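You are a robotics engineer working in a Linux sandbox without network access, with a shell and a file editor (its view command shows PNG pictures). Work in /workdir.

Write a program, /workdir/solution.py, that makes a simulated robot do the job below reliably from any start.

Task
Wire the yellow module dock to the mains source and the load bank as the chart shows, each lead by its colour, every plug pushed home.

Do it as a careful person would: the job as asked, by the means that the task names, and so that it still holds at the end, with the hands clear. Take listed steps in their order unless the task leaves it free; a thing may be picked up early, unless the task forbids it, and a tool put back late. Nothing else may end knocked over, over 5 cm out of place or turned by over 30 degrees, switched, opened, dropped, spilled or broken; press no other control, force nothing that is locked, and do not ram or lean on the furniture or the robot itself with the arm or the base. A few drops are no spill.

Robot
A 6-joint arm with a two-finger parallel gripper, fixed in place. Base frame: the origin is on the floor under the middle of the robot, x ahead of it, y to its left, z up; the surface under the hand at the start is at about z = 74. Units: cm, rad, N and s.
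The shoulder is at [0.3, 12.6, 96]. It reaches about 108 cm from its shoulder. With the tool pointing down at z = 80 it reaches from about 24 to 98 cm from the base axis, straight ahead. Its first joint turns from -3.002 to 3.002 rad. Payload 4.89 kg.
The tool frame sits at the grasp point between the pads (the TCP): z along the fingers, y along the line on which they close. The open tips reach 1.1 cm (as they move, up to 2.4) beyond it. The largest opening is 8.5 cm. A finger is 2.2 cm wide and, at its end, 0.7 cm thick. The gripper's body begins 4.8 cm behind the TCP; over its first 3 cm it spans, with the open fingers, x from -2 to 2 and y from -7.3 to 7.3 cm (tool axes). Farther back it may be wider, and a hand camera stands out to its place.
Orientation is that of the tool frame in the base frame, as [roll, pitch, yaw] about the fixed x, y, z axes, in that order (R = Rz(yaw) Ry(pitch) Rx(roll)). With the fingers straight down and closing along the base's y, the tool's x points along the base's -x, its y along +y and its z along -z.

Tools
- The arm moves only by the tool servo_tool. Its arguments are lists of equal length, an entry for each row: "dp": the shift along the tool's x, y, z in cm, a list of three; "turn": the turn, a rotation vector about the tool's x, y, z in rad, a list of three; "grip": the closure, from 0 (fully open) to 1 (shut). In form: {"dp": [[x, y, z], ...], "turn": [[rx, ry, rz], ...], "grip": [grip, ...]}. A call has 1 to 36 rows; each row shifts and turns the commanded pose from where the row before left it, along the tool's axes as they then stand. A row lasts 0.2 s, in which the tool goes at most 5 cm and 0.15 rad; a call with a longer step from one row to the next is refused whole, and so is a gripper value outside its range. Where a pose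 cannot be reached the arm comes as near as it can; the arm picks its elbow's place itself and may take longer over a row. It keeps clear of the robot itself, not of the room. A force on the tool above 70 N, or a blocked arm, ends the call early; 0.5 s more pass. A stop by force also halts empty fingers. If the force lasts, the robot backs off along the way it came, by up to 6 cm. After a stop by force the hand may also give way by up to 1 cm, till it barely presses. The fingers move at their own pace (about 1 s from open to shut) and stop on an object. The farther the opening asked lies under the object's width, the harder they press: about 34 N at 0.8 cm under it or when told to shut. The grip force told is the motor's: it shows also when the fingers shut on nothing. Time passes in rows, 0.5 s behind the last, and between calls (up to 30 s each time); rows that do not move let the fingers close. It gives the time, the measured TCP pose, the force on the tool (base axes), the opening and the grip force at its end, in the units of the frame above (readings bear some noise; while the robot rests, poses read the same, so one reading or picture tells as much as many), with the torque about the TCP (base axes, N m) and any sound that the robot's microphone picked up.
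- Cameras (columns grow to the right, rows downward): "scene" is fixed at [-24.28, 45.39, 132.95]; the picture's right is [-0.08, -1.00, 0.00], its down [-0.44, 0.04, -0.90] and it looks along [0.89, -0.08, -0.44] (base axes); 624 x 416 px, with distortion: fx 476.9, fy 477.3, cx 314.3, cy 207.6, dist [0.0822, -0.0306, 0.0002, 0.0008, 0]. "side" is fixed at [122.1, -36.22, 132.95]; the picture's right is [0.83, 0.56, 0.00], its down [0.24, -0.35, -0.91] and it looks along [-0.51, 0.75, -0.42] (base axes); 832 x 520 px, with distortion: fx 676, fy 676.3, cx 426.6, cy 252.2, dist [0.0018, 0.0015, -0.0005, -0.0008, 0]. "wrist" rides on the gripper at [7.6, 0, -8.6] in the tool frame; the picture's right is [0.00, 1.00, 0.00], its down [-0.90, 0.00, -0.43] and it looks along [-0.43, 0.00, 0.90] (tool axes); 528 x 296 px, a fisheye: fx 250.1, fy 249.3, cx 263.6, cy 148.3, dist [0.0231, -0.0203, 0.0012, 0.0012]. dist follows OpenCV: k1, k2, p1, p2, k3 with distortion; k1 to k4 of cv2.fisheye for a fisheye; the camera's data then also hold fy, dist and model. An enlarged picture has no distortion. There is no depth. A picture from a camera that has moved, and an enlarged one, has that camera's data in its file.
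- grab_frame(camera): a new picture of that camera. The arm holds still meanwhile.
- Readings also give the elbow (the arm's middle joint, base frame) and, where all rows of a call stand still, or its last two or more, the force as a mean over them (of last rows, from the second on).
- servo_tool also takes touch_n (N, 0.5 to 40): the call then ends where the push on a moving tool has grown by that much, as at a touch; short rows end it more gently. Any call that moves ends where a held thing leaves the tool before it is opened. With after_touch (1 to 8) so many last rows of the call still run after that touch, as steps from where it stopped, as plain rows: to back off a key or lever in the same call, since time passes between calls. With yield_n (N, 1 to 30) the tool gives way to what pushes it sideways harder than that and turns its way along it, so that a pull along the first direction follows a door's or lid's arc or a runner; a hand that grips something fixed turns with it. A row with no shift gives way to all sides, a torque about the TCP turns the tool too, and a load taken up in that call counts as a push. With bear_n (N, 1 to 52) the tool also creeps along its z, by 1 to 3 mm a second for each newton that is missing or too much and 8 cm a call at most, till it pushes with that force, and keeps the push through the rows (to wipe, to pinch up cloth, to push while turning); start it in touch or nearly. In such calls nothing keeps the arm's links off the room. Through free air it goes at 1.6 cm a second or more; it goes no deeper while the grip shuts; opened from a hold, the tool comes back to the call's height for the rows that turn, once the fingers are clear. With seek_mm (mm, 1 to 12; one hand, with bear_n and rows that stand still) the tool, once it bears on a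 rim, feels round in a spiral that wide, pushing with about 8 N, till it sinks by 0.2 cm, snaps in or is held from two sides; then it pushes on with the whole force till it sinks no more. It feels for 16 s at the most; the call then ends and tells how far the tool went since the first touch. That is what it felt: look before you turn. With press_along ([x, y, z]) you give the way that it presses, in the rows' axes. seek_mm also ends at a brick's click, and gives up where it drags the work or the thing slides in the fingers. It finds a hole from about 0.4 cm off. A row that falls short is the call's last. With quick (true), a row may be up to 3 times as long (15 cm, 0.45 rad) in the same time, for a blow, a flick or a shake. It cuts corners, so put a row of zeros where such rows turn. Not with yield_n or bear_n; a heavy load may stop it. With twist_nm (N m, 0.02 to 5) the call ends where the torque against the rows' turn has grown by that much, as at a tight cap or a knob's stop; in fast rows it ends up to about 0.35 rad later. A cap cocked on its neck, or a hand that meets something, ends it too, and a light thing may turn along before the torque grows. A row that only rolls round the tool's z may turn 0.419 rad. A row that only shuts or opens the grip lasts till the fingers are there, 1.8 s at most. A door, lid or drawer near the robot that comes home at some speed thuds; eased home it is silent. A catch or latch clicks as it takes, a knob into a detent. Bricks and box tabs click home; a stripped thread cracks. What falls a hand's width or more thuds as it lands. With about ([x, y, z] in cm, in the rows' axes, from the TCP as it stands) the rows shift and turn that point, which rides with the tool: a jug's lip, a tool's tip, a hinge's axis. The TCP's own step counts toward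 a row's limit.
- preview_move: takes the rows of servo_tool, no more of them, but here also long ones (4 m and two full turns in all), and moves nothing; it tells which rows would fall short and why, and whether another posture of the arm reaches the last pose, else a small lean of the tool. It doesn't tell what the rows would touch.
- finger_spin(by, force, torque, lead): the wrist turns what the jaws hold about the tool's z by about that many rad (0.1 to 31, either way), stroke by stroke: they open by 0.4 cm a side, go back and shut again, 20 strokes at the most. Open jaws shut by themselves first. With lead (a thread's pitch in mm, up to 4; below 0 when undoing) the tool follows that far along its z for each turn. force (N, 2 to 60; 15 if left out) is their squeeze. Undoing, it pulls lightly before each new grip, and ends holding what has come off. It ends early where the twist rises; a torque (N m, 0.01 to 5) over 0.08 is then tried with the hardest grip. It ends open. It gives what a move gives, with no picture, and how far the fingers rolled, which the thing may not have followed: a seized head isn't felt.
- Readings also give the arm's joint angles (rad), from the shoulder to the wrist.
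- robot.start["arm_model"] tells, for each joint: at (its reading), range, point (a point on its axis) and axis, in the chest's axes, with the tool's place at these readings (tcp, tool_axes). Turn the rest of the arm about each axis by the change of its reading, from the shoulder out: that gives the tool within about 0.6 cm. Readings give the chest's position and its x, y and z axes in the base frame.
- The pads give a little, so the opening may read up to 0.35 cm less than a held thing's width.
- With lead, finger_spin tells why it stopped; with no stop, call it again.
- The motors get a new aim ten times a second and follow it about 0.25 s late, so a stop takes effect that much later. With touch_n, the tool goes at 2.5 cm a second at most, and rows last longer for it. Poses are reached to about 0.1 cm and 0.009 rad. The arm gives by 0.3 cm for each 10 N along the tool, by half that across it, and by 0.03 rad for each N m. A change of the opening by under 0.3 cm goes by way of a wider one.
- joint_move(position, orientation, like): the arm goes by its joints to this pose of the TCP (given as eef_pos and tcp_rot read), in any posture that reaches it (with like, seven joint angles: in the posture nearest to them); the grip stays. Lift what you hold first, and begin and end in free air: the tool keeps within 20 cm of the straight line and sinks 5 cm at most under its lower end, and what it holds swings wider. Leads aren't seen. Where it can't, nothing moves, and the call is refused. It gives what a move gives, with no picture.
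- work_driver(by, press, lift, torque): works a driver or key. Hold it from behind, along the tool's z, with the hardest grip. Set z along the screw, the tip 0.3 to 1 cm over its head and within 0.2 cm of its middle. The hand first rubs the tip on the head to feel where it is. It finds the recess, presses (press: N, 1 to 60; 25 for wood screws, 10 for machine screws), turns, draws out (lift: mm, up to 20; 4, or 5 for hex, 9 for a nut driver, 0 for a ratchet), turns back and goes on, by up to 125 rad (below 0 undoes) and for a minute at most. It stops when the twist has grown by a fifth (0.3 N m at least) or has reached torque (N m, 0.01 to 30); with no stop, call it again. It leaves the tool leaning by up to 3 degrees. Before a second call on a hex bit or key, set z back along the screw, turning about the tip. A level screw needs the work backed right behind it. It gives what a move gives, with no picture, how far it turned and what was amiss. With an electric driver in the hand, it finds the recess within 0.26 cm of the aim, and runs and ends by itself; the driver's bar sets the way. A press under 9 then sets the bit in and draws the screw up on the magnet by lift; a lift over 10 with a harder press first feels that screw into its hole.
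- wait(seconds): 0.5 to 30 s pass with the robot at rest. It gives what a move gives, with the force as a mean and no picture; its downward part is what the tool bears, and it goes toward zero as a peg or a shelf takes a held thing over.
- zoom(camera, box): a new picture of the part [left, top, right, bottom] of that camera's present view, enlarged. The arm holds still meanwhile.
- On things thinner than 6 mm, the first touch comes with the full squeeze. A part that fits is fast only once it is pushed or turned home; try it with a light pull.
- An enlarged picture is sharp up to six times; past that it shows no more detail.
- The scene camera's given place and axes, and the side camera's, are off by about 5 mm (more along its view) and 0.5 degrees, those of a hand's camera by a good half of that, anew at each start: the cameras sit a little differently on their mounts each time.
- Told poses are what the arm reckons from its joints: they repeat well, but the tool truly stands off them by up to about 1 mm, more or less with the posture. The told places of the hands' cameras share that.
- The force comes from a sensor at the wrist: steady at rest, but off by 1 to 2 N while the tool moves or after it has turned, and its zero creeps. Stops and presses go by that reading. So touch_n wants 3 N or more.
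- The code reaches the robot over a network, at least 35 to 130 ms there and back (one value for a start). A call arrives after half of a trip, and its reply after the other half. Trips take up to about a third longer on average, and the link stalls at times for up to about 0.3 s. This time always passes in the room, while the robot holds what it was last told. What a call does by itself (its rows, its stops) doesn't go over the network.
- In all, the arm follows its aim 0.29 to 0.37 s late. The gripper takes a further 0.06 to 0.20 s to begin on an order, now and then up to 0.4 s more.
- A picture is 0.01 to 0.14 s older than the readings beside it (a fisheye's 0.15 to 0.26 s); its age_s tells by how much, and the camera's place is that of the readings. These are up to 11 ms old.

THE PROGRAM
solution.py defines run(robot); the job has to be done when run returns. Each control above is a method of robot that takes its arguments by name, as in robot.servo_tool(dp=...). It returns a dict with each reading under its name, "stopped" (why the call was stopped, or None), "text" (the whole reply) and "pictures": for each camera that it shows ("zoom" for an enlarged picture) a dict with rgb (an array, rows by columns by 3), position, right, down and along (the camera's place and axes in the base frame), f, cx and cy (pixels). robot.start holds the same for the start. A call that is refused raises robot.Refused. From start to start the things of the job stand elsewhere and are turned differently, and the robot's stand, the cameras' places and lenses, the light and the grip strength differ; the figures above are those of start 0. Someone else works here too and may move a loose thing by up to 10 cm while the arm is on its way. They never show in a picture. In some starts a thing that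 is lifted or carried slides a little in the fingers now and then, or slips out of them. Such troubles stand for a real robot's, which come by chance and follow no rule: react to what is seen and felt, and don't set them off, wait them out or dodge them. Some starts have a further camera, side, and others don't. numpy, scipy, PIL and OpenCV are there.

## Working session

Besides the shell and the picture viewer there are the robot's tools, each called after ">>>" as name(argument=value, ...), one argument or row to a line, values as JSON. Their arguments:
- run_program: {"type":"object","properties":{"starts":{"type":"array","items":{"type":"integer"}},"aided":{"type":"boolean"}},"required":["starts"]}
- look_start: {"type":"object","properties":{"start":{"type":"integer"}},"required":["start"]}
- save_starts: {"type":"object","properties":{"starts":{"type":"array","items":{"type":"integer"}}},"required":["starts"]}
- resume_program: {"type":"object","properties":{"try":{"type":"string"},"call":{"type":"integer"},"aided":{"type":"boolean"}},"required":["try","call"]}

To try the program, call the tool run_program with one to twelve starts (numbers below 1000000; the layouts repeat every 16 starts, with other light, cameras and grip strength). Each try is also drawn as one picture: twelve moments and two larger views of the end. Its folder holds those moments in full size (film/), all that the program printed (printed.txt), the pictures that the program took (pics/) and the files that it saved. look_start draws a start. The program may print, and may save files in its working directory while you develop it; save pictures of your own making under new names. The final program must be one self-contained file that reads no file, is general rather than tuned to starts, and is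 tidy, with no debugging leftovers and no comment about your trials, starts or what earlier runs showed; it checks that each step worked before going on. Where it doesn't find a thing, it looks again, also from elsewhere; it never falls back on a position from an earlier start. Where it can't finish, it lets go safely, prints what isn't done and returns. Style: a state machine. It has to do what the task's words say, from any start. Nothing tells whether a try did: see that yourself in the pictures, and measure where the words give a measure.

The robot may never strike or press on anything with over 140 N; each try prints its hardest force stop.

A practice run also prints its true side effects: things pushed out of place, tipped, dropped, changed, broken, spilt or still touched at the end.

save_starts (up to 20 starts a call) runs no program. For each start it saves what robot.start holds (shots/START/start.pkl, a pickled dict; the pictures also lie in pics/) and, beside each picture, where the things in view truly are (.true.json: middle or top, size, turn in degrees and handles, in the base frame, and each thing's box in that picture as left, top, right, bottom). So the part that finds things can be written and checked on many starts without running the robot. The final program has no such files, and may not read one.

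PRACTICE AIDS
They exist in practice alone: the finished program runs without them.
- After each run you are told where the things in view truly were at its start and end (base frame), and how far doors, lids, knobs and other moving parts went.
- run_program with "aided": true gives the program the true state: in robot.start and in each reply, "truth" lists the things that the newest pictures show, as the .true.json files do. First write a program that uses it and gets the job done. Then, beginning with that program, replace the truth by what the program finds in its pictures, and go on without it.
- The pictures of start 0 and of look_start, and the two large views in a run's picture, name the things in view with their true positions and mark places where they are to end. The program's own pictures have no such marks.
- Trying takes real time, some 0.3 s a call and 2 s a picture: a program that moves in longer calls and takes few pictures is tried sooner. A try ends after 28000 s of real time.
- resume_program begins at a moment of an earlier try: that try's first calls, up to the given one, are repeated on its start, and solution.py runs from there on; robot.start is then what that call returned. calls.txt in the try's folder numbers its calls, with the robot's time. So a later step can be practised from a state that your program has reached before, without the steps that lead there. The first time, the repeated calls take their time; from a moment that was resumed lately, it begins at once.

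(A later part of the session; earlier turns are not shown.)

```bash
cd /workdir && cat src/e_plan.py
```

```text
# ---------------------------------------------------------------- room for the hand

# What stands on the bench, as boxes (low corner, high corner) in station coordinates.
DOCK_BAR = np.array([[-15.5, 0.0, 10.2], [16.7, 4.5, 16.1]])
FURNITURE = np.array([DOCK_BAR,
                      [[-14.6, 0.8, -1], [-12.4, 3.5, 11]], [[13.5, 0.8, -1], [15.8, 3.5, 11]],        # its legs
                      [[-16.0, -0.1, -1], [-11.2, 4.5, 0.5]], [[12.2, -0.1, -1], [17.2, 4.5, 0.5]],    # their feet
                      [[-18.8, 4.5, -1], [19.8, 40, 17]], [[-19.5, 2.5, 6], [-10, 14, 20.5]],          # module, harness
                      [[-48.8, 0.0, -1], [-23.1, 30, 12.7]], [[-23.2, 3.2, -1], [-21.3, 6.2, 1.0]],    # source, bracket
                      [[24.9, 0.0, -1], [50.3, 30, 12.7]], [[23.0, 2.5, -1], [25.0, 6.2, 1.0]]])       # load, bracket
BENCH_EDGE = -30.0      # how far the bench reaches out from the panels
LEAD_REACH = 46.0       # how far from the fitted end of a lead its other plug may be laid
TIPS = 2.38             # the nearly shut finger tips lie this far beyond the TCP
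SHIFTING_COST = 2.0     # what it costs to take a plug twice
# How a cable hangs from a dock socket: towards its box, into the panel and above the bench.
ARC = np.array([[0, -2, 12.4], [0, -7, 12.4], [3, -10, 11.5], [7, -12, 9], [11, -14, 6], [15, -16, 3]])

# A way to take hold: the TCP's position, the tool's angles, the opening, how awkward it is, what is
# taken ("firm": the body, fit for pushing it in; "plug" or "cable": good only for shifting the plug
# to a better place), and by how much the closing fingers will turn it.
Grasp = namedtuple("Grasp", "position angles opening cost kind turn")


def hand_section(height, opening):
    """Half the hand's depth (x) and width (y) at a height above the finger tips."""
    half, knuckle = opening / 2, 6.1 + opening / 4
    depth = np.interp(height, [3.7, 3.8, 6.0, 6.1, 10.9, 11.0, 14.9, 15.0], [1.1, 1.45, 1.45, 2.0, 2.0, 3.75, 3.75, 4.6])
    width = np.interp(height, [0, 0.7, 3.0, 4.6, 8.5, 10.5, 11.5, 15], [half + 0.7, half + 1.2, half + 1.5, half + 3.1, knuckle, knuckle, 4.4, 4.6])
    return depth, width


def hand_points(opening):
    """Points on the hand's outside, in the tool frame."""
    points = []
    for height in [0, 0.7, 1.8, 3, 3.8, 4.6, 6.1, 7.3, 8.5, 9.5, 10.5, 11, 12, 13.5, 15, 17, 19, 22]:
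        depth, width = hand_section(height, opening)
        around = direction(np.arange(12) * np.pi / 6)[:, :2] if height >= 11 else combinations([-1, 1], [-1, -0.6, 0.6, 1])
        points += [(x * depth, y * width, height) for x, y in around]
    points += list(combinations([-5.8], [-1.6, 1.6], [11, 12.5, 14, 16]))
    points += list(combinations([6.5, 8.5, 10.4], [-1.7, 1.7], [10.7, 12.6, 14.5]))
    return np.array(points) * [1, 1, -1] + [0, 0, TIPS]


def depth_in_camera(x, y, height):
    """How deep points lie in the space that the wrist camera sweeps as the hand comes along its fingers."""
    return np.min([10.4 - x, x - 3.0, 1.7 - np.abs(y), height - 10.7], 0)


def depth_in_hand(x, y, height, opening):
    """The same for the whole hand."""
    depth, width = hand_section(np.minimum(height, 10.5), opening)
    return np.max([np.min([depth - np.abs(x), width - np.abs(y), height], 0),
                   np.minimum(4.6 - np.hypot(x, y), height - 11), depth_in_camera(x, y, height)], 0)


def lowest(positions, axes, opening):
    """The height of the hand's lowest point; all but the fingers count as lower than they are."""
    points = hand_points(opening)
    return positions[:, 2] + (axes[:, 2] @ points.T - 1.2 * (points[:, 2] < -2)).min(1)


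def box_distance(points, box):
    beyond = np.maximum(box[0] - points, points - box[1])
    return np.linalg.norm(beyond.clip(0), axis=-1) + beyond.max(-1).clip(None, 0)


def ridge_map(view, lead, around, blank):
    """Along the middles of a lead's parts, their radius in cm; what lies along the blank line is left out."""
    scale = view.f[0] / ((around - view.position) @ view.axes[:, 2])
    mask = (colour_map(view, lead) > 0.4).astype(np.uint8)
    if blank is not None:
        cv2.polylines(mask, [view.project(blank).round().astype(np.int32)], False, 0, int(2 * scale * (BODY_RADIUS + 0.15)))
    radius = cv2.distanceTransform(mask, cv2.DIST_L2, 5) / scale
    disc = cv2.getStructuringElement(cv2.MORPH_ELLIPSE, (2 * int(0.55 * scale) + 1,) * 2)
    return (radius * (radius > cv2.dilate(radius, disc) - 0.24)).astype(np.float32)


def cable_cloud(views, station, around, reach, top, blanks):
    """For each lead, the balls (x, y, z, radius) round a place that look like it in all pictures.

    blanks names the leads to look for, each with a line to leave out or None.
    """
    steps = np.arange(-reach, reach + 0.01, 0.25)
    local = station.local(around) * [1, 1, 0] + combinations(steps, steps, np.arange(0.23, top, 0.35))
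    points = station.place(local[(box_distance(local, DOCK_BAR) > 2.5) & (local[:, 1] < 2.5)])
    points = points[np.all([view.shows(points) for view in views], 0)]
    pixels, cloud = [view.project(points) for view in views], dict.fromkeys(blanks, np.zeros((0, 4)))
    for lead, blank in blanks.items() if len(points) else ():
        radius = np.min([sample_pixels(ridge_map(view, lead, around, blank), uv) for view, uv in zip(views, pixels)], 0)
        cloud[lead] = np.column_stack([points, radius])[radius > 0.05]
    return cloud


def cloud_round_plug(views, overview, station, colour, plug):
    """The cables round a plug from close pictures, and the raised ones farther off from the overview."""
    blanks = {**dict.fromkeys(HUES), "yellow": spine(plug, BODY / 2), colour: spine(plug)}
    wide = np.vstack(list(cable_cloud(overview, station, plug.middle, 16.0, 15.0, dict.fromkeys(HUES)).values()))
    unseen = ~np.all([view.shows(wide[:, :3]) for view in views], 0)
    return {**cable_cloud(views, station, plug.middle, 12.0, 15.0, blanks), "raised": wide[unseen & (wide[:, 2] > station.bench + 3)]}


def plug_balls(plug):
    """Balls (x, y, z, radius) that stand for the part of a plug that would stop a finger coming down."""
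    along = np.arange(-BODY / 2 - 1.2, BODY / 2 + PIN, 0.4)
    return np.column_stack([plug.middle + along[:, None] * plug.axis, np.where(np.abs(along) < BODY / 2 - 0.2, 0.62, 0.28)])


def in_tool_frames(points, positions, axes):
    """x, y and the height above the finger tips of points, for each pose of the hand."""
    x, y, z = ((points - positions[:, None]) @ axes).transpose(2, 0, 1)
    return x, y, TIPS - z


def arc_balls(station, socket):
    """Balls round the place where the plug and the cable of a dock socket will hang."""
    right = station.local(station.socket(socket))[0]
    line = np.vstack([np.linspace(a, b, 6) for a, b in zip(ARC, ARC[1:])]) * [np.sign(right), 1, 1] + [right, 0, 0]
    return np.column_stack([station.place(line), np.full(len(line), 1.2)])


def touches(grasp, balls, margin=0.0):
    x, y, height = in_tool_frames(balls[:, :3], grasp.position[None], tool_axes(grasp.angles)[None])
    return bool(np.any(depth_in_hand(x, y, height, grasp.opening) + balls[:, 3] + margin > 0))


class Room:
    """Tells how well the hand fits between the furniture, the plugs and the cables.

    failed holds the grasps that did not work, so that others are tried.
    """

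    def __init__(self, station, fitted, cloud=None, plugs=(), failed=()):
        self.station, self.plugs, self.failed = station, plugs, failed
        self.cloud = cloud or dict.fromkeys(HUES, np.zeros((0, 4)))
        balls = np.vstack(list(self.cloud.values()))
        self.balls = balls[::len(balls) // 3000 + 1]
        sockets = [station.local(station.socket(socket)) for socket in fitted]
        self.boxes = list(FURNITURE) + [p + np.array([[-0.7, -5.6, -0.7], [0.7, 0, 0.7]]) for p in sockets]

    def clearance(self, positions, axes, opening):
        """The least gap to the furniture and the fitted plugs on the way in along the tool's z."""
        points = self.station.local(positions[:, None] + hand_points(opening) @ axes.transpose(0, 2, 1)).astype(np.float32)
        way, gap = (axes[:, :, 2] @ self.station.axes)[:, None].astype(np.float32), np.full(len(points), 3.0)
        for back in (0.0, 2.0, 4.5):
            moved = points - way * back
            for box in self.boxes:
                near = np.all((moved > box[0] - 3) & (moved < box[1] + 3), -1)
                np.minimum.at(gap, np.nonzero(near)[0], box_distance(moved[near], box))
        return gap

    def meets_plug(self, positions, axes, opening, target):
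        """Whether the fingers would land on a loose plug other than the target, or take it too."""
        thick = self.balls[(self.balls[:, 3] > 0.55) & (np.linalg.norm(np.cross(self.balls[:, :3] - target.middle, target.axis), axis=1) > 1.2)]
        balls = np.vstack([thick * [1, 1, 1, 0.6]] + [plug_balls(plug) for plug in self.plugs if plug is not target])
        x, y, height = in_tool_frames(balls[:, :3], positions, axes)
        return np.any(np.min([1.1 - np.abs(x), opening / 2 + 0.7 - np.abs(y), height], 0) + balls[:, 3] > 0, 1)

    def clutter(self, positions, axes, opening, balls=None):
        """How much cable the hand would pinch, tread on, brush or, worst of all, get the camera under."""
        balls = self.balls if balls is None else balls
        x, y, height = in_tool_frames(balls[:, :3], positions, axes)
        inside = ramp(depth_in_hand(x, y, height, opening) + balls[:, 3], -0.25, 0.1)
        weight = np.where(height < 2.0, np.where(np.abs(y) < opening / 2, 1.0, 0.5), np.where(height < 6.0, 0.08, 0.2))
        snared = ramp(depth_in_camera(x, y, height) + balls[:, 3], -1.2, 0.0)
        return np.sqrt(np.sum(inside * weight + 2.5 * snared, 1)) / 3

    def lift_clear(self, position, angles, opening):
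        """The position, raised as far as it takes for the hand to be clear of the bench and all on it."""
        positions = position + np.arange(30.0)[:, None] * UP
        axes = np.repeat(tool_axes(angles)[None], len(positions), 0)
        return positions[np.argmax((self.clearance(positions, axes, opening) > 1) & (lowest(positions, axes, opening) > self.station.bench + 1))]

    def repeats(self, positions, axes):
        """How often a grasp like this one has failed."""
        tips, count = positions + axes[:, :, 2] * TIPS, np.zeros(len(positions))
        for grasp in self.failed:
            tried = tool_axes(grasp.angles)
            apart = np.linalg.norm(tips - grasp.position - tried[:, 2] * TIPS, axis=1) + 2 * np.linalg.norm(axes - tried, axis=(1, 2))
            count += 1 / (1 + (apart / 1.5) ** 2)
        return count


def plug_frame(axis):
    side = unit(np.cross(UP, axis))
    return np.stack([axis, side, np.cross(axis, side)], -1)


def grasps_across(part, room, kind, facing, turn, opening, radius, rolls, leans, shifts, awkward, balls=None):
    """Grasps across a plug or a piece of cable of that radius, as deep as the bench allows.

    With a turn the fingers come down askew and wider apart, and turn the part as they close.
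    awkward gives the cost from roll, lean, shift along the part and the pads' reach past its axis.
    """
    roll, lean, shift = combinations(rolls, leans, shifts).T
    opening += 2.2 * abs(np.tan(turn)) + 2 * radius * (1 / np.cos(turn) - 1)
    heading = np.full(len(roll), turn + (facing < 0) * np.pi)
    axes = plug_frame(part.axis) @ Rotation.from_euler("ZXY", np.column_stack([heading, roll, -lean])).as_matrix() @ FINGERS_DOWN
    positions = part.middle + shift[:, None] * part.axis - axes[:, :, 2] * (TIPS - 0.5)
    sink = (room.station.bench + 0.1 - lowest(positions, axes, opening)).clip(0) / np.maximum(-axes[:, 2, 2], 0.1)
    positions = positions - axes[:, :, 2] * sink[:, None]
    cost = awkward(roll, lean, shift, 0.5 - sink + 0.6 * np.abs(np.tan(lean))) + room.repeats(positions, axes)
    keep = np.isfinite(cost) & ~room.meets_plug(positions, axes, opening, part)
    positions, axes, cost = positions[keep], axes[keep], cost[keep]
    gap = room.clearance(positions, axes, opening)
    positions, axes, cost = positions[gap > 0.3], axes[gap > 0.3], (cost + 0.8 * ramp(gap, 1.2, 0.3))[gap > 0.3]
    cost = cost + room.clutter(positions, axes, opening, balls)
    return [Grasp(positions[i], tool_angles(axes[i]), opening, float(cost[i]), kind, turn) for i in np.argsort(cost)[:12]]


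def shallow(overlap, good, least):
    """The cost of pads that barely reach past the axis of what they take."""
    return np.where(overlap < least, np.inf, 2.5 * ramp(overlap, good, least))


def firm_grasps(plug, room, turns):
    """Grasps across the plug's body from which it can be pushed into a socket."""
    for turn, opening in combinations(turns, [3.2, 2.3]):
        def awkward(roll, lean, shift, overlap):
            return (4 * (lean - 0.2) ** 2 + 2 * roll ** 2 + 0.4 * (shift + 0.5) ** 2 + 0.3 * (3.2 - opening)
                    + 1.2 * abs(turn) + shallow(overlap, 0.45, 0.18))

        yield from grasps_across(plug, room, "firm", 1, turn, opening, BODY_RADIUS, np.linspace(-0.3, 0.3, 11),
                                 [0.0, 0.1, 0.2, 0.3, 0.4], [-0.1, -0.5, -1.0, -1.4], awkward)


def shifting_grasps(plug, room):
    """Holds of any kind on the plug, its pin or its sleeve, good enough to draw it aside."""
    holds = [(2.2, BODY_RADIUS, [-1.6, -0.6, 0.5, 1.5]), (1.5, 0.35, [-3.8, 3.2])]
    for facing, turn in combinations([1, -1], [0.0, -0.45, 0.45, -0.75, 0.75, -0.95, 0.95]):
        for opening, radius, shifts in holds:
            def awkward(roll, lean, shift, overlap):
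                return (SHIFTING_COST + lean ** 2 + 2 * roll ** 2 + 0.05 * shift ** 2 + 0.1 * (facing < 0)
                        + 0.8 * turn ** 2 + shallow(overlap, 0.35, 0.05))

            yield from grasps_across(plug, room, "plug", facing, turn, opening, radius, np.linspace(-0.3, 0.3, 7),
                                     np.linspace(-0.45, 0.6, 8), shifts, awkward)


def cable_pieces(balls, bench, cost):
    """Short straight pieces of a cable on or near the bench, those at the least costly places first."""
    balls = balls[(balls[:, 2] < bench + 5) & (balls[:, 3] > 0.1) & (balls[:, 3] < 0.42)]
    pieces = []
    for ball in balls[np.argsort(cost(balls[:, :3]) - 5 * balls[:, 3])]:
        near = balls[np.linalg.norm(balls[:, :3] - ball[:3], axis=1) < 1.4]
        if len(pieces) < 12 and len(near) > 9 and all(np.linalg.norm(piece.middle - ball[:3]) > 1.8 for piece in pieces):
            middle = np.average(near[:, :3], 0, near[:, 3] ** 2)
            _, spread, ways = np.linalg.svd(near[:, :2] - middle[:2])
            if spread[1] < 0.35 * spread[0]:
                pieces.append(Plug(middle, np.r_[ways[0], 0.0], 1.0))
    return pieces


def cable_grasps(room, colour, cost, origin, facings):
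    """Pinches on a lead's cable, by which its plug can be towed.

    cost tells which places are better; a facing of -1 has the camera on the side away from the origin.
    """
    for piece in cable_pieces(room.cloud[colour], room.station.bench, cost):
        piece = piece._replace(axis=piece.axis * np.copysign(1, piece.axis @ (piece.middle - origin)))
        others = room.balls[np.linalg.norm(np.cross((room.balls[:, :3] - piece.middle) * [1, 1, 0.4], piece.axis), axis=1) > 0.6]
        for facing, turn in combinations(facings, [0.0, -0.7, 0.7]):
            def awkward(roll, lean, shift, overlap):
                return SHIFTING_COST + 0.8 + lean ** 2 + 0.1 * cost(piece.middle) + 0.8 * turn ** 2

            yield from grasps_across(piece, room, "cable", facing, turn, 2.2, 0.3, [0.0], np.linspace(-0.45, 0.6, 8), [0.0], awkward, others)


def best_in_reach(grasps, kinematics):
    return next((grasp for grasp in sorted(grasps, key=lambda grasp: grasp.cost)[:80] if kinematics.reaches(grasp.position, grasp.angles)), None)


def plan_grasp(plug, colour, room, kinematics):
    """The least awkward grasp in reach; each further family is tried only if it may be better."""
    def astray(points):
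        offsets = points - plug.middle + plug.axis * (BODY / 2 + 2)
        return np.linalg.norm(offsets, axis=-1) + 3 * np.linalg.norm(np.cross(offsets, plug.axis), axis=-1)

    best = None
    for least, family in [(0.0, firm_grasps(plug, room, [0.0])), (0.5, firm_grasps(plug, room, [-0.3, 0.3, -0.55, 0.55, -0.75, 0.75])),
                          (SHIFTING_COST, shifting_grasps(plug, room)), (SHIFTING_COST + 1, cable_grasps(room, colour, astray, plug.middle, [1, -1]))]:
        if best is None or best.cost > least:
            best = best_in_reach([*family, *filter(None, [best])], kinematics) or best
    return best


def plan_place(plug, room, pose, arm, anchors, swing, sweep):
    """The tool's pose for laying a plug in a free place near where it lay.

    pose gives the tool's position and angles from the plug's middle and its turn, which is swing at
    the most. anchors are the fitted ends of its lead. With sweep the hand goes there along the bench.
    """
    station = room.station
    here = station.local(plug.middle)
    right, inward, turn = combinations(np.clip(here[0], -40, 36) + np.arange(-12.0, 12.1, 2), np.arange(BENCH_EDGE + 6, -8.9, 1),
                                       np.arange(-swing, swing + 0.01, 0.3)).T
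    middles, heading = station.place(np.column_stack([right, inward, 0 * turn + BODY_RADIUS])), bearing(plug.axis) + turn
    axes = plug_frame(direction(heading)) @ tool_axes([0, 0, 0.2])
    positions = middles - axes[:, :, 2] * (TIPS - 0.5)
    way = np.hypot(right - here[0], inward - here[1])
    cost = (room.clutter(positions, axes, 4.5) + 2 * ramp(room.clearance(positions, axes, 3.2), 3.0, 0.5) + 0.12 * way
            + 0.5 * (4.0 * sweep - way).clip(0) + 0.4 * np.abs(turn) + 0.3 * (wrap(heading - station.heading) / 1.5) ** 2
            + 0.8 * ramp(inward, BENCH_EDGE + 11, BENCH_EDGE + 6)
            + sum((np.linalg.norm(middles - anchor, axis=1) - LEAD_REACH).clip(0) for anchor in anchors))
    options = []
    for i in np.argsort(cost)[:80]:
        position, angles = pose(middles[i], turn[i])
        path = np.linspace(np.r_[position, angles], np.r_[arm.position, arm.angles], 4, endpoint=False)[:4 if sweep else 1]
        hand = path[:, :3], np.array([tool_axes(step[3:]) for step in path]), 3.0
        if room.clearance(*hand)[0] > 0.5 and arm.kinematics.reaches(position, angles):
            options.append((cost[i] + room.clutter(*hand).max(), position, angles))
    return min(options, key=lambda option: option[0])[1:] if options else pose(station.place([0.6 * here[0], -18, BODY_RADIUS]), 0.0)
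```

```bash
cd /workdir && sed -n 205,290p src/f_job.py
```

```text
        leads = [colour for colour, sockets in WIRING.items() if self.open_sockets(colour)
                 and self.tries[colour] < TRIES_PER_LEAD and self.station.times_seen(sockets[0][0])]
        leads.sort(key=lambda colour: self.misses[colour] // 3)
        return [colour for colour in leads if WIRING[colour][0][0] == WIRING[leads[0]][0][0]]

    def loose_plugs(self, views, leads):
        """The plugs of these leads in the pictures, without faint ghosts of the fitted ones."""
        station, found = self.station, []
        for colour in leads:
            fitted = [Plug(station.socket(socket) - station.inward(socket) * BODY / 2, station.inward(socket), 1.0)
                      for socket in WIRING[colour] if socket in self.fitted]
            plugs = [plug for plug in find_plugs(views, colour, station.bench, self.is_loose)
                     if plug.fit > CLEARLY or not any(covers(other, plug, views) for other in fitted)]
            found += [(colour, plug) for plug in plugs[:2 - len(fitted)]]
        return found

    def search(self, leads):
        """Find the loose plugs of these leads, going on to further places till any shows clearly."""
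        best = 0.0, [], []
        for place in SEARCH_PLACES:
            around = self.station.place(np.multiply(place, [self.side(leads[0]), 1, 1]))
            views = self.look_around(around, 23, 40, self.misses[leads[0]] // 2)
            found = self.loose_plugs(views, leads)
            best = max(best, (max([plug.fit for _, plug in found], default=0.0), found, views), key=lambda result: result[0])
            if best[0] > CLEARLY:
                break
        _, self.found, self.overview = best

    def would_hinder(self, lead, plug, grasp):
        """Whether the cable of that lead, once it hangs from the dock, would make this plug hard to take."""
        arc = arc_balls(self.station, WIRING[lead][1])
        room = Room(self.station, self.fitted, {"arc": np.repeat(arc, 10, 0)}, [other for _, other in self.found])
        return not grasp or (touches(grasp, arc) and all(other.cost > 1.5 for other in firm_grasps(plug, room, [0.0])))

    def on_choose(self):
        """Finish a lead before the next, from the panels outward, but hang no cable over a loose plug."""
        leads, station = self.pending(), self.station
        if not leads:
            return State.CHECK
        self.search(leads)
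        found = self.found
        for lead in leads:
            if all(colour != lead for colour, _ in found) and not (found and self.traced[lead, len(self.fitted)]):
                self.colour = lead
                return State.TRACE
        room = Room(station, self.fitted, plugs=[plug for _, plug in found], failed=self.failed)
        options = []
        for colour, plug in found:
            grasp, inward = plan_grasp(plug, colour, room, self.arm.kinematics), station.local(plug.middle)[1]
            under = [lead for lead in leads if lead != colour and WIRING[lead][1] not in self.fitted
                     and self.asides[colour] < 2 and self.misses[colour] < 4 and self.would_hinder(lead, plug, grasp)]
            # A lead that is half fitted springs about when others move it, so it has the right of way.
            urgency = (len(self.open_sockets(colour)) == 1) * (5 + 4 * (colour == self.moved) + 6 * ramp(inward, -20, -26))
            cost = (grasp.cost if grasp else 5.0) - 0.3 * inward + 6 * (1 - plug.fit) + 2 * self.misses[colour] - 2 * bool(under) - urgency
            options.append(Option(cost, colour, plug, under))
            log("plug", colour, station.local(plug.middle), plug.axis @ station.axes, "fit %.2f" % plug.fit, grasp and (round(grasp.cost, 2), grasp.kind), under, "%.1f" % cost)  # dbg
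        options.sort(key=lambda option: option.cost)
        blocked = {lead for option in options for lead in option.under if len(self.open_sockets(lead)) == 1}
        choice = next((option for option in options if option.colour not in blocked), options[0])
        self.colour, self.plug, self.make_room_for = choice.colour, choice.plug, None
        self.socket = self.open_sockets(self.colour)[0]
        if self.colour in blocked and choice.under:
            self.make_room_for = WIRING[choice.under[0]][1]
            self.asides[self.colour] += 1
        self.tries[self.colour] += 1
        return State.INSPECT

    def missed(self):
        self.misses[self.colour] += 1
        return State.CHOOSE

    def on_inspect(self):
        station = self.station
        views = self.look_around(self.plug.middle, 11, 35, self.misses[self.colour] // 2)
        found = self.loose_plugs(views, [lead for lead in WIRING if self.open_sockets(lead)])
        options = []
        for colour, plug in found:
            if colour == self.colour and plug.fit > 0.6 - 0.03 * self.misses[colour]:
                cloud = cloud_round_plug(views, self.overview, station, colour, plug)
                room = Room(station, self.fitted, cloud, [other for _, other in found], self.failed)
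                grasp = plan_grasp(plug, colour, room, self.arm.kinematics)
                if grasp:
                    apart = min(np.linalg.norm(plug.middle - self.plug.middle), 4.0)
                    options.append((grasp.cost + 0.5 * apart - 6 * plug.fit, plug, grasp, room))
        if not options:
            return self.missed()
```

```bash
cd /workdir && cat src/a_geom.py src/b_arm.py src/dbg.py
```

```text
from collections import Counter, namedtuple
from enum import Enum, auto

import cv2
import numpy as np
from scipy.optimize import least_squares
from scipy.spatial import cKDTree
from scipy.spatial.transform import Rotation

UP = np.array([0.0, 0.0, 1.0])


# ---------------------------------------------------------------- geometry

def unit(v):
    return v / np.linalg.norm(v, axis=-1, keepdims=True)


def wrap(angle):
    return (angle + np.pi) % (2 * np.pi) - np.pi


def direction(heading, pitch=0.0):
    heading, pitch = np.broadcast_arrays(heading, pitch)
    return np.stack([np.cos(heading) * np.cos(pitch), np.sin(heading) * np.cos(pitch), np.sin(pitch)], -1)


def bearing(v):
    return np.arctan2(v[1], v[0])


def rotvec(v):
    return Rotation.from_rotvec(v).as_matrix()


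def combinations(*values):
    return np.stack(np.meshgrid(*values, indexing="ij"), -1).reshape(-1, len(values))


def plane_grid(origin, across, down, half_across, half_down, step):
    a, b = np.meshgrid(np.arange(-half_across, half_across + 1e-6, step),
                       np.arange(-half_down, half_down + 1e-6, step))
    return origin + a[..., None] * across + b[..., None] * down


FINGERS_DOWN = np.diag([-1.0, 1.0, -1.0])


def tool_axes(angles):
    """Angles are heading (away from the camera), roll about it and lean of the tips towards it."""
    heading, roll, lean = angles
    return Rotation.from_euler("ZXY", [heading, roll, -lean]).as_matrix() @ FINGERS_DOWN


def tool_angles(axes):
    return Rotation.from_matrix(axes @ FINGERS_DOWN).as_euler("ZXY") * [1, 1, -1]


class View:
    """A picture with its camera; axes holds right, down and along as columns."""

    def __init__(self, picture):
        self.rgb = picture["rgb"]
        axes = np.column_stack([picture[k] for k in ("right", "down", "along")])
        self.told = np.array(picture["position"], float), Rotation.from_matrix(axes).as_matrix()
        self.position, self.axes = self.told
        self.f = np.array([picture["f"], picture.get("fy", picture["f"])])
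        self.centre = np.array([picture["cx"], picture["cy"]])
        self.dist = picture.get("dist")
        self.fisheye = picture.get("model") == "fisheye"
        self.size = np.array(self.rgb.shape[1::-1])
        self.free_rows = self.size[1]
        self.close_up = False   # whether glare and deep shade count as a lead's colour
        self.maps = {}

    def correct(self, mount):
        """Apply the error of the mount: a shift and a turn in the camera's own axes."""
        position, axes = self.told
        self.position, self.axes = position + axes @ mount[:3], axes @ rotvec(mount[3:])
        return self

    def pixels(self, xy):
        if self.dist is not None:
            k, r2 = self.dist, np.sum(xy * xy, -1, keepdims=True) + 1e-12
            if self.fisheye:
                t = np.arctan(np.sqrt(r2))
                xy = xy * t * (1 + k[0] * t**2 + k[1] * t**4 + k[2] * t**6 + k[3] * t**8) / np.sqrt(r2)
            else:
                r2 = np.minimum(r2, 1.0)
                xy = xy * (1 + k[0] * r2 + k[1] * r2**2)
        return xy * self.f + self.centre

    def project(self, points):
        q = (np.asarray(points) - self.position) @ self.axes
        return self.pixels(q[..., :2] / np.maximum(q[..., 2:], 1e-3))

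    def rays(self, uv):
        xy = (np.asarray(uv) - self.centre) / self.f
        return unit(np.concatenate([xy, np.ones_like(xy[..., :1])], -1) @ self.axes.T)

    def meet(self, uv, point, normal):
        """Where the rays of these pixels meet a plane."""
        rays = self.rays(uv)
        return self.position + rays * (((point - self.position) @ normal) / (rays @ normal))[..., None]

    def shows(self, points, margin=0):
        uv = self.project(points)
        return np.all((uv >= margin) & (uv <= np.array([self.size[0], self.free_rows]) - 1 - margin), -1)

    def sample(self, image, points):
        return sample_pixels(image, self.project(points))


def sample_pixels(image, uv):
    flat = np.clip(uv, -9, 9999).astype(np.float32).reshape(-1, 2)
    padded = np.concatenate([flat, np.zeros((-len(flat) % 1024, 2), np.float32)]).reshape(-1, 1024, 2)
    values = cv2.remap(image, padded, None, cv2.INTER_LINEAR).reshape((-1,) + image.shape[2:])
    return values[:len(flat)].reshape(uv.shape[:-1] + image.shape[2:])


# ---------------------------------------------------------------- arm

CAMERA_AT = np.array([7.6, 0.0, -8.6])
CAMERA_AXES = np.array([[0.0, -0.902, -0.431], [1.0, 0.0, 0.0], [0.0, -0.431, 0.902]])
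FINGERS_FROM = 0.16     # open fingers hide the wrist picture below this slope
WIDEST = 8.6
SHOULDER, ELBOW, WRIST_ROLL = 1, 3, 6
STAND_RADIUS, STAND_TOP = 29.0, 100.0


class Kinematics:
    """The joint chain of robot.start, to tell which poses are comfortably in reach."""

    def __init__(self, start):
        model = start["arm_model"]
        self.at, self.range = np.array(model["at"]), np.array(model["range"])
        self.axes = np.array(model["axis"])
        self.points = np.array(model["point"]) + start["chest position"]
        self.tcp = np.array(model["tcp"]) + start["chest position"]
        self.tool = Rotation.from_matrix(np.array(model["tool_axes"]).T).as_matrix()
        self.bearing = self.at[0] - bearing(self.tcp)

    def forward(self, q):
        turn, shift, axes, points = np.eye(3), np.zeros(3), [], []
        for step, axis, point in zip(rotvec(self.axes * (q - self.at)[:, None]), self.axes, self.points):
            axes.append(turn @ axis)
            points.append(turn @ point + shift)
            turn, shift = turn @ step, shift + turn @ (point - step @ point)
        return turn @ self.tcp + shift, turn @ self.tool, np.array(axes), np.array(points)

    def unwrap(self, position, heading):
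        """The same heading, counted so that the last joint stays inside its range."""
        middle = bearing(position) + self.bearing
        return middle + wrap(heading - middle)

    def solve(self, position, angles):
        """The joint angles for a pose, in the posture that the arm starts in, or None."""
        q, axes = self.at.copy(), tool_axes(angles)
        q[0] = bearing(position) + self.bearing
        q[WRIST_ROLL] = q[0] - self.unwrap(position, angles[0])
        for _ in range(30):
            p, r, joint_axes, joint_points = self.forward(q)
            error = np.r_[(position - p) / 30, Rotation.from_matrix(axes @ r.T).as_rotvec()]
            if np.linalg.norm(error) < 1e-3:
                return q
            jacobian = np.vstack([np.cross(joint_axes, p - joint_points).T / 30, joint_axes.T])
            step = np.linalg.solve(jacobian.T @ jacobian + 1e-3 * np.eye(len(q)), jacobian.T @ error)
            q += step / max(1.0, np.abs(step).max() / 0.4)
        return None

    def reaches(self, position, angles):
        """Whether the joints have room to spare, and neither the hand nor the upper arm meets the robot's body."""
        q, hand = self.solve(position, angles), np.array([position, position + tool_axes(angles) @ (CAMERA_AT * 1.35)])
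        if q is None or np.any((np.hypot(hand[:, 0], hand[:, 1]) < STAND_RADIUS) & (hand[:, 2] < STAND_TOP)):
            return False
        inside = (q >= self.range[:, 0] + 0.08) & (q <= self.range[:, 1] - 0.08)
        return bool(np.all(inside | (self.range[:, 0] == self.range[:, 1])) and 0.4 < q[ELBOW] < 2.6
                    and q[SHOULDER] > np.interp(q[0], [0.2, 0.6, 1.5], [-0.55, -0.22, -0.15]))

    def in_reach(self, position, angles):
        """The position, moved towards the middle of the arm's reach as far as it has to be."""
        way = direction(bearing(position)) * np.sign(62.0 - np.hypot(*position[:2]))
        return next((position + way * step for step in range(0, 22, 2) if self.reaches(position + way * step, angles)), position)


class Arm:
    """Moves the tool through poses in the base frame and takes pictures with the wrist camera."""

    def __init__(self, robot):
        self.robot = robot
        self.kinematics = Kinematics(robot.start)
        self.lens = View(robot.start["pictures"]["wrist"])
        self.mount = np.zeros(6)
        self.heard = ""
        self.wary = False       # a cable may have caught on the hand, so all moves end at a light pull
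        self.read(robot.start)
        self.opening = min(self.width + 0.1, WIDEST)
        self.aim_here()

    def read(self, reply):
        self.position = np.array(reply["eef_pos"], float)
        self.axes = Rotation.from_euler("xyz", reply["tcp_rot"]).as_matrix()
        self.force = np.array(reply.get("mean force", reply["force"]), float)
        self.width = reply["grip_width"]
        self.stopped = reply["stopped"]
        self.heard += str(reply.get("heard", ""))
        self.time = reply["time_s"]  # dbg

    def aim_here(self):
        self.aim, self.angles = self.position.copy(), tool_angles(self.axes)
        self.angles[0] = self.kinematics.unwrap(self.aim, self.angles[0])

    def follow(self, poses, opening=None, step=4.0, turn=0.12, rest=2, **options):
        """Go through poses (position, angles); tells whether nothing stopped the move."""
        if opening is not None:
            self.opening = opening
        if self.wary and poses:
            options.setdefault("touch_n", 10)
        self.aim_here()
        path = [np.r_[self.aim, self.angles]]
        for position, angles in poses:
            goal = np.r_[position, self.kinematics.unwrap(position, angles[0]), angles[1:]]
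            change = goal - path[-1]
            rows = max(np.linalg.norm(change[:3]) / step, np.linalg.norm(change[3:]) / turn, 1e-6)
            path += list(np.linspace(path[-1], goal, int(np.ceil(rows)) + 1)[1:])
        path += [path[-1]] * rest
        axes = [tool_axes(pose[3:]) for pose in path]
        shifts = [(r.T @ (b[:3] - a[:3])).tolist() for a, b, r in zip(path, path[1:], axes)]
        turns = [Rotation.from_matrix(a.T @ b).as_rotvec().round(7).tolist() for a, b in zip(axes, axes[1:])]
        grip = float(np.clip(1 - self.opening / WIDEST, 0, 1))
        for first in range(0, len(shifts), 36):
            rows = slice(first, first + 36)
            self.read(self.robot.servo_tool(dp=shifts[rows], turn=turns[rows],
                                            grip=[grip] * len(shifts[rows]), **options))
            if self.stopped:
                break
        self.aim, self.angles = path[-1][:3].copy(), path[-1][3:].copy()
        log("move", self.time, self.aim, self.angles, "err", self.position - self.aim, "F", self.force, "w", self.width, self.heard, (self.stopped or "")[:50])  # dbg
        if self.stopped or np.linalg.norm(self.position - self.aim) > 1.5:
            self.aim_here()
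            return False
        return True

    def move(self, position, angles=None, **options):
        return self.follow([(position, self.angles if angles is None else angles)], **options)

    def swing(self, position, angles):
        """Go by the joints through free air, where the straight way is barred."""
        like = self.kinematics.solve(position, angles)
        try:
            self.read(self.robot.joint_move(position=position.tolist(), like=(self.kinematics.at if like is None else like).tolist(),
                                            orientation=Rotation.from_matrix(tool_axes(angles)).as_euler("xyz").tolist()))
        except self.robot.Refused:
            pass
        self.aim_here()
        log("swing", self.time, self.position - position, self.stopped)  # dbg

    def grip(self, opening):
        self.follow([], opening=opening, rest=3)

    def picture(self, point, half, fingers_hide=True):
        """An enlarged wrist picture that shows half cm to each side of a point."""
        q = CAMERA_AXES.T @ (self.axes.T @ (point - self.position) - CAMERA_AT)
        middle, reach = np.clip(q[:2] / max(q[2], 1.0), -0.5, 0.5), min(half / max(q[2], 1.0), 0.8)
        ends = np.clip(self.lens.pixels(middle + np.array([[-reach, 0], [reach, 0]])), 0, self.lens.size)
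        row = float(ends[:, 1].mean())
        reply = self.robot.zoom(camera="wrist", box=[float(ends[0, 0]), row - 7, float(ends[1, 0]), row + 7])
        view = View(reply["pictures"]["zoom"]).correct(self.mount)
        self.shot = getattr(self, "shot", -1) + 1; log("picture", self.shot)  # dbg
        if fingers_hide:
            view.free_rows = int(np.clip(view.centre[1] + FINGERS_FROM * view.f[1], 1, view.size[1]))
        return view

    def viewpoint(self, point, angles, distance, slope):
        """The tool's position from which the point shows at that distance, slope above the middle."""
        sight = CAMERA_AXES @ unit(np.array([0.0, -slope, 1.0]))
        return point - tool_axes(angles) @ (CAMERA_AT + sight * distance)
LOG = open("log.txt", "w")  # dbg
np.set_printoptions(precision=2, suppress=True, linewidth=220)  # dbg
def log(*a): print(*a, file=LOG, flush=True)  # dbg
def save(name, x): import pickle; pickle.dump(x, open(name + ".pkl", "wb"))  # dbg
```

```bash
cd /workdir && cat src/d_plugs.py; cat ed.py ovw.py mkres.py cyc.py x1.py; ls runs
```

```text
# ---------------------------------------------------------------- plugs and cables in pictures

PIN, BODY, BODY_RADIUS, PIN_RADIUS = 2.0, 3.8, 0.75, 0.29
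HUES = {"red": (-22, 12), "brown": (13, 35), "yellow": (38, 72), "green": (105, 156), "blue": (197, 235)}
MAT_HUE = 173.0

# The middle of the plug's body, the unit vector towards its pin and how well the pictures agree.
Plug = namedtuple("Plug", "middle axis fit")


def ramp(x, low, high):
    return np.clip((x - low) / (high - low), 0, 1)


def colour_map(view, colour):
    """How much each pixel looks like that lead (or like brass), from 0 to 1."""
    if "hsv" not in view.maps:
        view.maps["hsv"] = cv2.cvtColor(cv2.GaussianBlur(view.rgb.astype(np.float32) / 255, (0, 0), 0.7), cv2.COLOR_RGB2HSV)
    if colour not in view.maps:
        hue, saturation, value = view.maps["hsv"].transpose(2, 0, 1)
        hue = (hue + 60) % 360 - 60
        if colour == "brass":
            member = ramp(hue, 28, 38) * ramp(hue, 135, 85) * ramp(saturation, 0.08, 0.2) * ramp(value, 0.1, 0.2)
        else:
            low, high = HUES[colour]
            mat = hue[(np.abs(hue - MAT_HUE) < 16) & (saturation > 0.25)]
            if colour == "green" and mat.size > 0.15 * hue.size:
                high += np.median(mat) - MAT_HUE
            member = (ramp(hue, low - 4, low + 4) * ramp(hue, high + 4, high - 4)
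                      * ramp(saturation, 0.18, 0.32) * ramp(value * (2 if view.close_up else 1), 0.12, 0.24))
            if view.close_up:
                member = np.maximum(member, ramp(value, 0.9, 0.98) * ramp(np.abs(hue - MAT_HUE) + 400 * (0.15 - saturation).clip(0), 20, 40))
        view.maps[colour] = member.astype(np.float32)
    return view.maps[colour]


def plug_outline():
    """A plug's outline. Columns: along the axis from the body's middle, aside, the bulge of a rim
    seen at a slant, the outward normal (along, aside), whether it is brass, and a weight."""
    front, rows = BODY / 2, []
    for side in (-1, 1):
        rows += [(t, side * BODY_RADIUS, 0, 0, side, 0, 1) for t in np.linspace(0.2 - front, front - 0.2, 7)]
        rows += [(-front - t, side * r, 0, 0, side, 0, 1) for t, r in [(0.9, 0.40), (1.3, 0.36)]]
        rows += [(front, side * 0.5, 0.56, 0.95, side * 0.3, 0, 2), (-front - 0.15, side * 0.6, -0.2, -0.6, side * 0.8, 0, 1)]
        rows += [(front + t, side * PIN_RADIUS, 0, 0, side, 1, 1) for t in (1.0, 1.3, 1.6)]
    rows.append((front + PIN, 0, 0.1, 1, 0, 1, 4))
    return np.array(rows, float)


OUTLINE = plug_outline()
BRASS = OUTLINE[:, 5] > 0
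WHOLE = OUTLINE[:, 6]
REAR = WHOLE * (OUTLINE[:, 0] < 1.0) * np.where(OUTLINE[:, 0] < -BODY / 2, 3, 1)     # what shows of a fitted plug
GRIPPED = WHOLE * np.where(np.abs(OUTLINE[:, 0]) < BODY / 2, 0.3, 1)                # the pads hide its flanks


def outline_points(view, middles, axes):
    """Points of the outlines of supposed plugs as this camera sees them, and their normals."""
    along, aside, bulge, normal_along, normal_aside = OUTLINE.T[:5, :, None]
    middles, axes = middles[..., None, :], axes[..., None, :]
    sight = unit(middles - view.position)
    side = unit(np.cross(axes, sight))
    centres = middles + along * axes
    slant = np.sign(np.sum((centres - view.position) * axes, -1, keepdims=True))
    points = centres + aside * side + bulge * slant * np.cross(side, axes) * -1
    return points, normal_along * np.cross(sight, side) + normal_aside * side


def outline_colours(view, colour, points):
    """The colour that belongs inside the outline, sampled at points (..., outline, 3)."""
    uv = view.project(points)
    values = np.empty(uv.shape[:-1], np.float32)
    values[..., BRASS] = sample_pixels(colour_map(view, "brass"), uv[..., BRASS, :])
    values[..., ~BRASS] = sample_pixels(colour_map(view, colour), uv[..., ~BRASS, :])
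    return values


def plug_fit(views, colour, middles, axes, gap, weights=WHOLE):
    """For each supposed plug, how well its outline shows in the pictures, up to 1."""
    total, shown = 0.0, 0.0
    for view in views:
        points, normals = outline_points(view, middles, axes)
        contrast = outline_colours(view, colour, points - gap * normals) - outline_colours(view, colour, points + gap * normals)
        seen = view.shows(middles + axes * 3.0) & view.shows(middles - axes * 2.0)
        total, shown = total + contrast @ weights / weights.sum() * seen, shown + seen
    return total / np.maximum(shown + 0.2, 1) * (1 + 0.2 / len(views))


def climb(score, start, spread, rounds, count=120):
    """Cross-entropy search for the highest score near a start."""
    random, best, cover = np.random.default_rng(0), np.array(start, float), np.diag(np.square(spread))
    for _ in range(rounds):
        trials = np.vstack([best, random.multivariate_normal(best, cover, count, method="cholesky")])
        elite = trials[np.argsort(-score(trials))[:count // 8]]
        cover = 0.3 * cover + 0.7 * (elite - best).T @ (elite - best) / len(elite)
        best = elite.mean(0)
    return best


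def fit_edges(views, colour, place, start, prior, reaches=(0.3, 0.2), weights=WHOLE):
    """Adjust parameters, which place() turns into a middle and an axis, to the edges in the pictures."""
    x = np.r_[start, 0.0, 0.0]
    for reach in reaches:
        edges = []
        for view in views:
            points, normals = outline_points(view, *place(x[:-2]))
            profile = outline_colours(view, colour, points + np.linspace(-reach, reach, 17)[:, None, None] * normals)
            inside, outside = profile[:3].mean(0), profile[-2:].mean(0)
            share = np.clip((profile - outside) / np.maximum(inside - outside, 0.1), 0, 1).mean(0)
            edge = points + normals * (2 * share - 1)[:, None] * reach
            step = view.project(edge + normals * 0.1) - view.project(edge)
            trust = ramp(inside - outside, 0.4, 0.8) * view.shows(edge, 4) * np.sqrt(weights)
            edges.append((view, view.project(edge), step * 0.1 / np.sum(step * step, -1, keepdims=True), trust))

        def residuals(x):
            fringe = np.where(BRASS, x[-1], x[-2])
            misses = [trust * (np.sum((pixel - view.project(outline_points(view, *place(x[:-2]))[0])) * across, -1) - fringe)
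                      for view, pixel, across, trust in edges]
            return np.concatenate(misses + [prior(x[:-2]) * 0.04, x[-2:] * 0.8]) / 0.04

        x = least_squares(residuals, x, loss="soft_l1", max_nfev=8).x
    return x[:-2]


def refine_plug(views, colour, plug, bench):
    def place(poses):
        return poses[..., :3], direction(poses[..., 3], poses[..., 4])

    def score(poses):
        height = poses[:, 2] - bench - BODY_RADIUS
        sunk = np.clip(np.abs(np.sin(poses[:, 4])) * BODY / 2 - height - 0.05, 0, None)
        return plug_fit(views, colour, *place(poses), 0.22) - 0.3 * sunk - 0.03 * np.tanh(np.abs(height)) - 0.05 * np.abs(poses[:, 4])

    pose = np.r_[plug.middle, bearing(plug.axis), np.arcsin(plug.axis[2])]
    pose = climb(score, pose, [0.4, 0.4, 0.4, 0.15, 0.15], 5)
    slid = pose + np.outer(np.arange(-2.5, 2.51, 0.1), np.r_[place(pose)[1], 0, 0])
    either_way = []
    for poses in (slid, slid * [1, 1, 1, 1, -1] + [0, 0, 0, np.pi, 0]):
        rough = climb(score, poses[score(poses).argmax()], [0.2, 0.2, 0.25, 0.08, 0.1], 4)
        pose = fit_edges(views, colour, place, rough, lambda x: (x - rough) / [0.5, 0.5, 0.3, 0.2, 0.1])
        either_way.append(Plug(*place(pose), float(plug_fit(views, colour, *place(pose), 0.22))))
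    return max(either_way, key=lambda plug: plug.fit)


def thick_spots(view, colour, bench):
    """Pixels at which the lead's colour is thicker than a cable."""
    depth = cv2.distanceTransform((colour_map(view, colour)[:view.free_rows] > 0.5).astype(np.uint8), cv2.DIST_L2, 5)
    depth, spots = cv2.GaussianBlur(depth, (0, 0), 1.5), []
    while len(spots) < 12 and depth.max() > 2:
        row, column = np.unravel_index(depth.argmax(), depth.shape)
        radius, pixel = float(depth[row, column]), np.array([column, row], float)
        scale = view.f[0] / ((view.meet(pixel, UP * bench, UP) - view.position) @ view.axes[:, 2])
        if radius < 0.36 * scale:
            break
        if radius < 1.6 * scale:
            spots.append(pixel)
        cv2.circle(depth, (int(column), int(row)), int(3 * radius), 0, -1)
    return spots


def find_plugs(views, colour, bench, allowed):
    """The plugs of that colour whose places are allowed, best first."""
    guesses = combinations([0.75, 1.5, 2.5, 4.0, 6.0, 8.0, 10.0], np.arange(24) * np.pi / 12, [-0.5, 0.0, 0.5], [-0.8, 0.0, 0.8])
    axes, plugs = direction(guesses[:, 1], guesses[:, 2]), []
    for view in views:
        for pixel in thick_spots(view, colour, bench):
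            ray = view.rays(pixel)
            if any(p.fit > 0.6 and np.linalg.norm(np.cross(p.middle - view.position, ray)) < 2.4 for p in plugs):
                continue
            middles = view.position + ray * (bench + guesses[:, :1] - view.position[2]) / ray[2] + axes * guesses[:, 3:]
            keep = allowed(middles)
            if keep.any():
                fit = plug_fit(views, colour, middles[keep], axes[keep], 0.3) - 0.01 * guesses[keep, 0] - 0.08 * np.abs(guesses[keep, 2])
                if fit.max() > 0.25:
                    plugs.append(refine_plug(views, colour, Plug(middles[keep][fit.argmax()], axes[keep][fit.argmax()], 0), bench))
    found = []
    for plug in sorted(plugs, key=lambda p: -p.fit):
        if plug.fit > 0.5 and allowed(plug.middle) and not any(covers(other, plug, views) for other in found):
            found.append(plug)
    return found


def spine(plug, back=-BODY / 2 - 1.2, front=BODY / 2 + PIN):
    return plug.middle + np.linspace(back, front, 15)[:, None] * plug.axis


def covers(plug, other, views):
    """Whether the other is only this plug again, or its ghost along a line of sight."""
    sights = [unit(other.middle - view.position) for view in views if view.shows(other.middle)]
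    return any(np.linalg.norm(np.cross(spine(plug, -2, 2) - other.middle, sight), axis=1).min() < 0.8 for sight in sights)


def plug_nearby(view, colour, plug):
    """A plug seen before, found again in one close picture at the same height."""
    heading, pitch = bearing(plug.axis), np.arcsin(plug.axis[2])

    def place(x):
        return plug.middle + x[..., :3] * [1, 1, 0], direction(heading + x[..., 2], pitch)

    x = climb(lambda x: plug_fit([view], colour, *place(x), 0.18) - 0.03 * np.sum(x * x, -1), np.zeros(3), [0.25, 0.25, 0.05], 5)
    x = fit_edges([view], colour, place, x, lambda x: x / [0.5, 0.5, 0.1], (0.2, 0.15))
    return Plug(*place(x), float(plug_fit([view], colour, *place(x), 0.18)))


def plug_in_hand(view, colour, arm, expected):
    """The plug between the fingers, in the tool frame; it may have slid and swivelled since the grasp."""
    view.close_up = True
    pitch = np.arcsin(expected.axis[2])
    pinched = expected.middle - expected.axis * expected.middle[0] / expected.axis[0]

    def pose(x):
        """x: how far the plug's middle is ahead of the pads' middle, shifts along y and z, pitch and yaw."""
        axis = direction(np.pi + x[..., 4], x[..., 3])
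        return pinched + x[..., :3] * [0, 1, 1] + x[..., :1] * axis, axis

    def place(x):
        middle, axis = pose(x)
        return arm.position + middle @ arm.axes.T, axis @ arm.axes.T

    def score(x, gap):
        unlikely = 0.02 * np.sum(((x - start) / spread) ** 2, -1) + 0.1 * ramp(np.abs(x[..., 3] - pitch), 0.06, 0.2)
        return plug_fit([view], colour, *place(x), gap, GRIPPED) - unlikely

    start, spread = np.array([(expected.middle - pinched) @ expected.axis, 0, 0, pitch, 0]), np.array([0.8, 0.3, 0.15, 0.5, 0.1])
    trials = start + combinations(np.arange(-1.2, 1.21, 0.1), [-0.16, 0, 0.16], [0], np.arange(-1.1, 0.61, 0.05), [-0.08, 0, 0.08])
    rough = climb(lambda x: score(x, 0.12), trials[score(trials, 0.16).argmax()], [0.1, 0.08, 0.1, 0.05, 0.03], 5)
    x = fit_edges([view], colour, place, rough, lambda x: (x - [rough[0], 0, 0, rough[3], 0]) / [0.3, 0.2, 0.05, 0.1, 0.03], (0.15, 0.1), GRIPPED)
    plug = Plug(*pose(x), float(plug_fit([view], colour, *place(x), 0.12, GRIPPED)))
    log("held", start, "->", x, "fit %.2f" % plug.fit)  # dbg
    return plug


def plug_in_socket(views, colour, socket, inward):
    """How far a plug of that colour stands out from being home, and how well it shows there."""
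    across = np.cross(inward, UP)

    def place(x):
        return socket - inward * (BODY / 2 + x[..., :1]) + across * x[..., 1:2], inward + 0 * x[..., :1]

    trials = combinations(np.arange(-0.4, PIN, 0.05), np.arange(-0.3, 0.31, 0.1))
    x = trials[np.argmax(plug_fit(views, colour, *place(trials), 0.15, REAR) - 0.02 * np.abs(trials).sum(1))]
    x = fit_edges(views, colour, place, x, lambda y: (y - x) / 0.3, (0.2, 0.15), REAR)
    return x[0], float(plug_fit(views, colour, *place(x), 0.18, REAR))
def sub(path, old, new):
    t=open(path).read(); assert t.count(old)==1,(path,old,t.count(old)); open(path,'w').write(t.replace(old,new))
def between(path, a, b, new):
    t=open(path).read(); i=t.index(a); j=t.index(b,i); open(path,'w').write(t[:i]+new+t[j:])
P='src/e_plan.py'; J='src/f_job.py'; D='src/d_plugs.py'; A='src/b_arm.py'; G='src/a_geom.py'; S='src/c_station.py'
import sys,re
run=sys.argv[1]
L=open(f'runs/{run}/log.txt').read().split('=====')
for k in (map(int,sys.argv[2:]) if sys.argv[2:] else range(1,len(L))):
    t=L[k]
    sq=lambda l:re.sub(r'\s+',' ',l).replace("'",'').replace('[ ','[').replace(' ]',']')
    plugs=[re.sub(r'^plug (\w+) \[(\S+) (\S+) (\S+)\] \[(\S+) (\S+) \S+\] fit (\S+) (\(.*\)|None) (\[.*\]) .*',r'\1(\2,\3,\4|\5,\6|\7|\8\9)',sq(l)) for l in t.splitlines() if l.startswith('plug')]
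    st=re.findall(r'^-- (\w+) (.*)',t,re.M)
    print(k,' '.join(plugs),'=>',sq(st[0][1]) if st else '','>'.join(s[0][:3] for s in st),[sq(l)[:90] for l in t.splitlines() if l.startswith(('close','place','tow'))])
# python3 mkres.py run:cycle[:stop_after] ... -> writes x2.py that resumes each at the start of that cycle
import sys,re,ast
tab={}
for a in sys.argv[1:]:
    run,k,*rest=a.split(':'); k=int(k)
    L=open(f'runs/{run}/log.txt').read().split('=====')
    before='====='.join(L[:k]); t=float(re.findall(r'^move (\S+)',before,re.M)[-1])
    fitted={ast.literal_eval(s):c for c,s in re.findall(r"^pushed (\w+) (\(.*?\))",before,re.M)}
    calls=[(int(l.split()[0]),float(l.split()[1]),l.split()[3]) for l in open(f'runs/{run}/calls.txt') if l[0].isdigit()]
    c=min((x for x in calls if x[2]=='servo_tool'),key=lambda x:abs(x[1]-t))
    print(run,'call',c,len(fitted),'fitted'); tab[c[1]]=(run,int(run.split('start')[1]),fitted,int(rest[0]) if rest else 10)
open('x2.py','w').write(f'''
TAB = {tab!r}
def run(robot):
    name, start, fitted, upto = TAB[min(TAB, key=lambda t: abs(t - robot.start["time_s"]))]
    job = resume(robot, name, start)
    job.fitted = dict(fitted); job.arm.wary = True
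    save("station", (job.station.rows, job.arm.mount))
    choose = job.on_choose
    job.on_survey = lambda: State.CHOOSE
    job.on_choose = lambda: State.FINISH if len(job.fitted) >= upto and upto < 10 else choose()
    job.run()
''')
import sys,re,glob
from mont import mont
def cycle(run,k): return open(f'runs/{run}/log.txt').read().split('=====')[k]
def shots(run): return sorted(glob.glob(f'runs/{run}/pics/*zoom.png'),key=lambda p:int(p.split('/')[-1].split('_')[0]))
def cpics(run,k):
    f=shots(run); return [f[int(i)] for i in re.findall(r'^picture (\d+)',cycle(run,k),re.M) if int(i)<len(f)]
if __name__=='__main__':
    run=sys.argv[1]; frm=sys.argv[2]
    for k in sys.argv[3:]:
        t=cycle(run,int(k)); t=t[t.find(frm):] if frm in t else t
        print('cycle',k); print('\n'.join(re.sub(r' +',' ',l).replace('stopped in row','STOP')[:175] for l in t.splitlines() if not l.startswith('picture')))

def resume(robot, run, start):
    import pickle
    s0 = pickle.load(open(f'/workdir/shots/{start%16}/start.pkl', 'rb'))
    class R:
        Refused = robot.Refused
        def __getattr__(self, k): return getattr(robot, k)
    r = R(); r.start = dict(s0); r.start.update({k: v for k, v in robot.start.items() if k not in ('pictures', 'chest position')})
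    job = Job(r)
    rows, m = pickle.load(open(f'/workdir/runs/{run}/station.pkl', 'rb'))
    job.station = Station(rows['dock']); job.station.rows = rows; job.arm.mount = m
    job.station.times_seen = lambda row: 2
    return job
002_start0
003_start0
004_start0
005_start0
005_start1
005_start10
005_start12
005_start13
005_start8
006_start0
007_start6
008_start11
008_start14
008_start15
008_start2
008_start3
008_start4
008_start5
008_start7
008_start9
009_start0
010_start0
010_start1
010_start2
010_start3
011_start0
012_start0
012_start1
012_start2
012_start3
012_start4
012_start5
013_start4
014_start14
014_start2
014_start4
014_start6
014_start8
014_start9
015_start10
015_start11
015_start12
015_start13
015_start15
015_start16
015_start17
015_start19
015_start21
015_start22
015_start24
015_start7
016_start7
017_start11
018_start7
019_start22
020_start11
021_start22
022_start22
023_start7
024_start22
```

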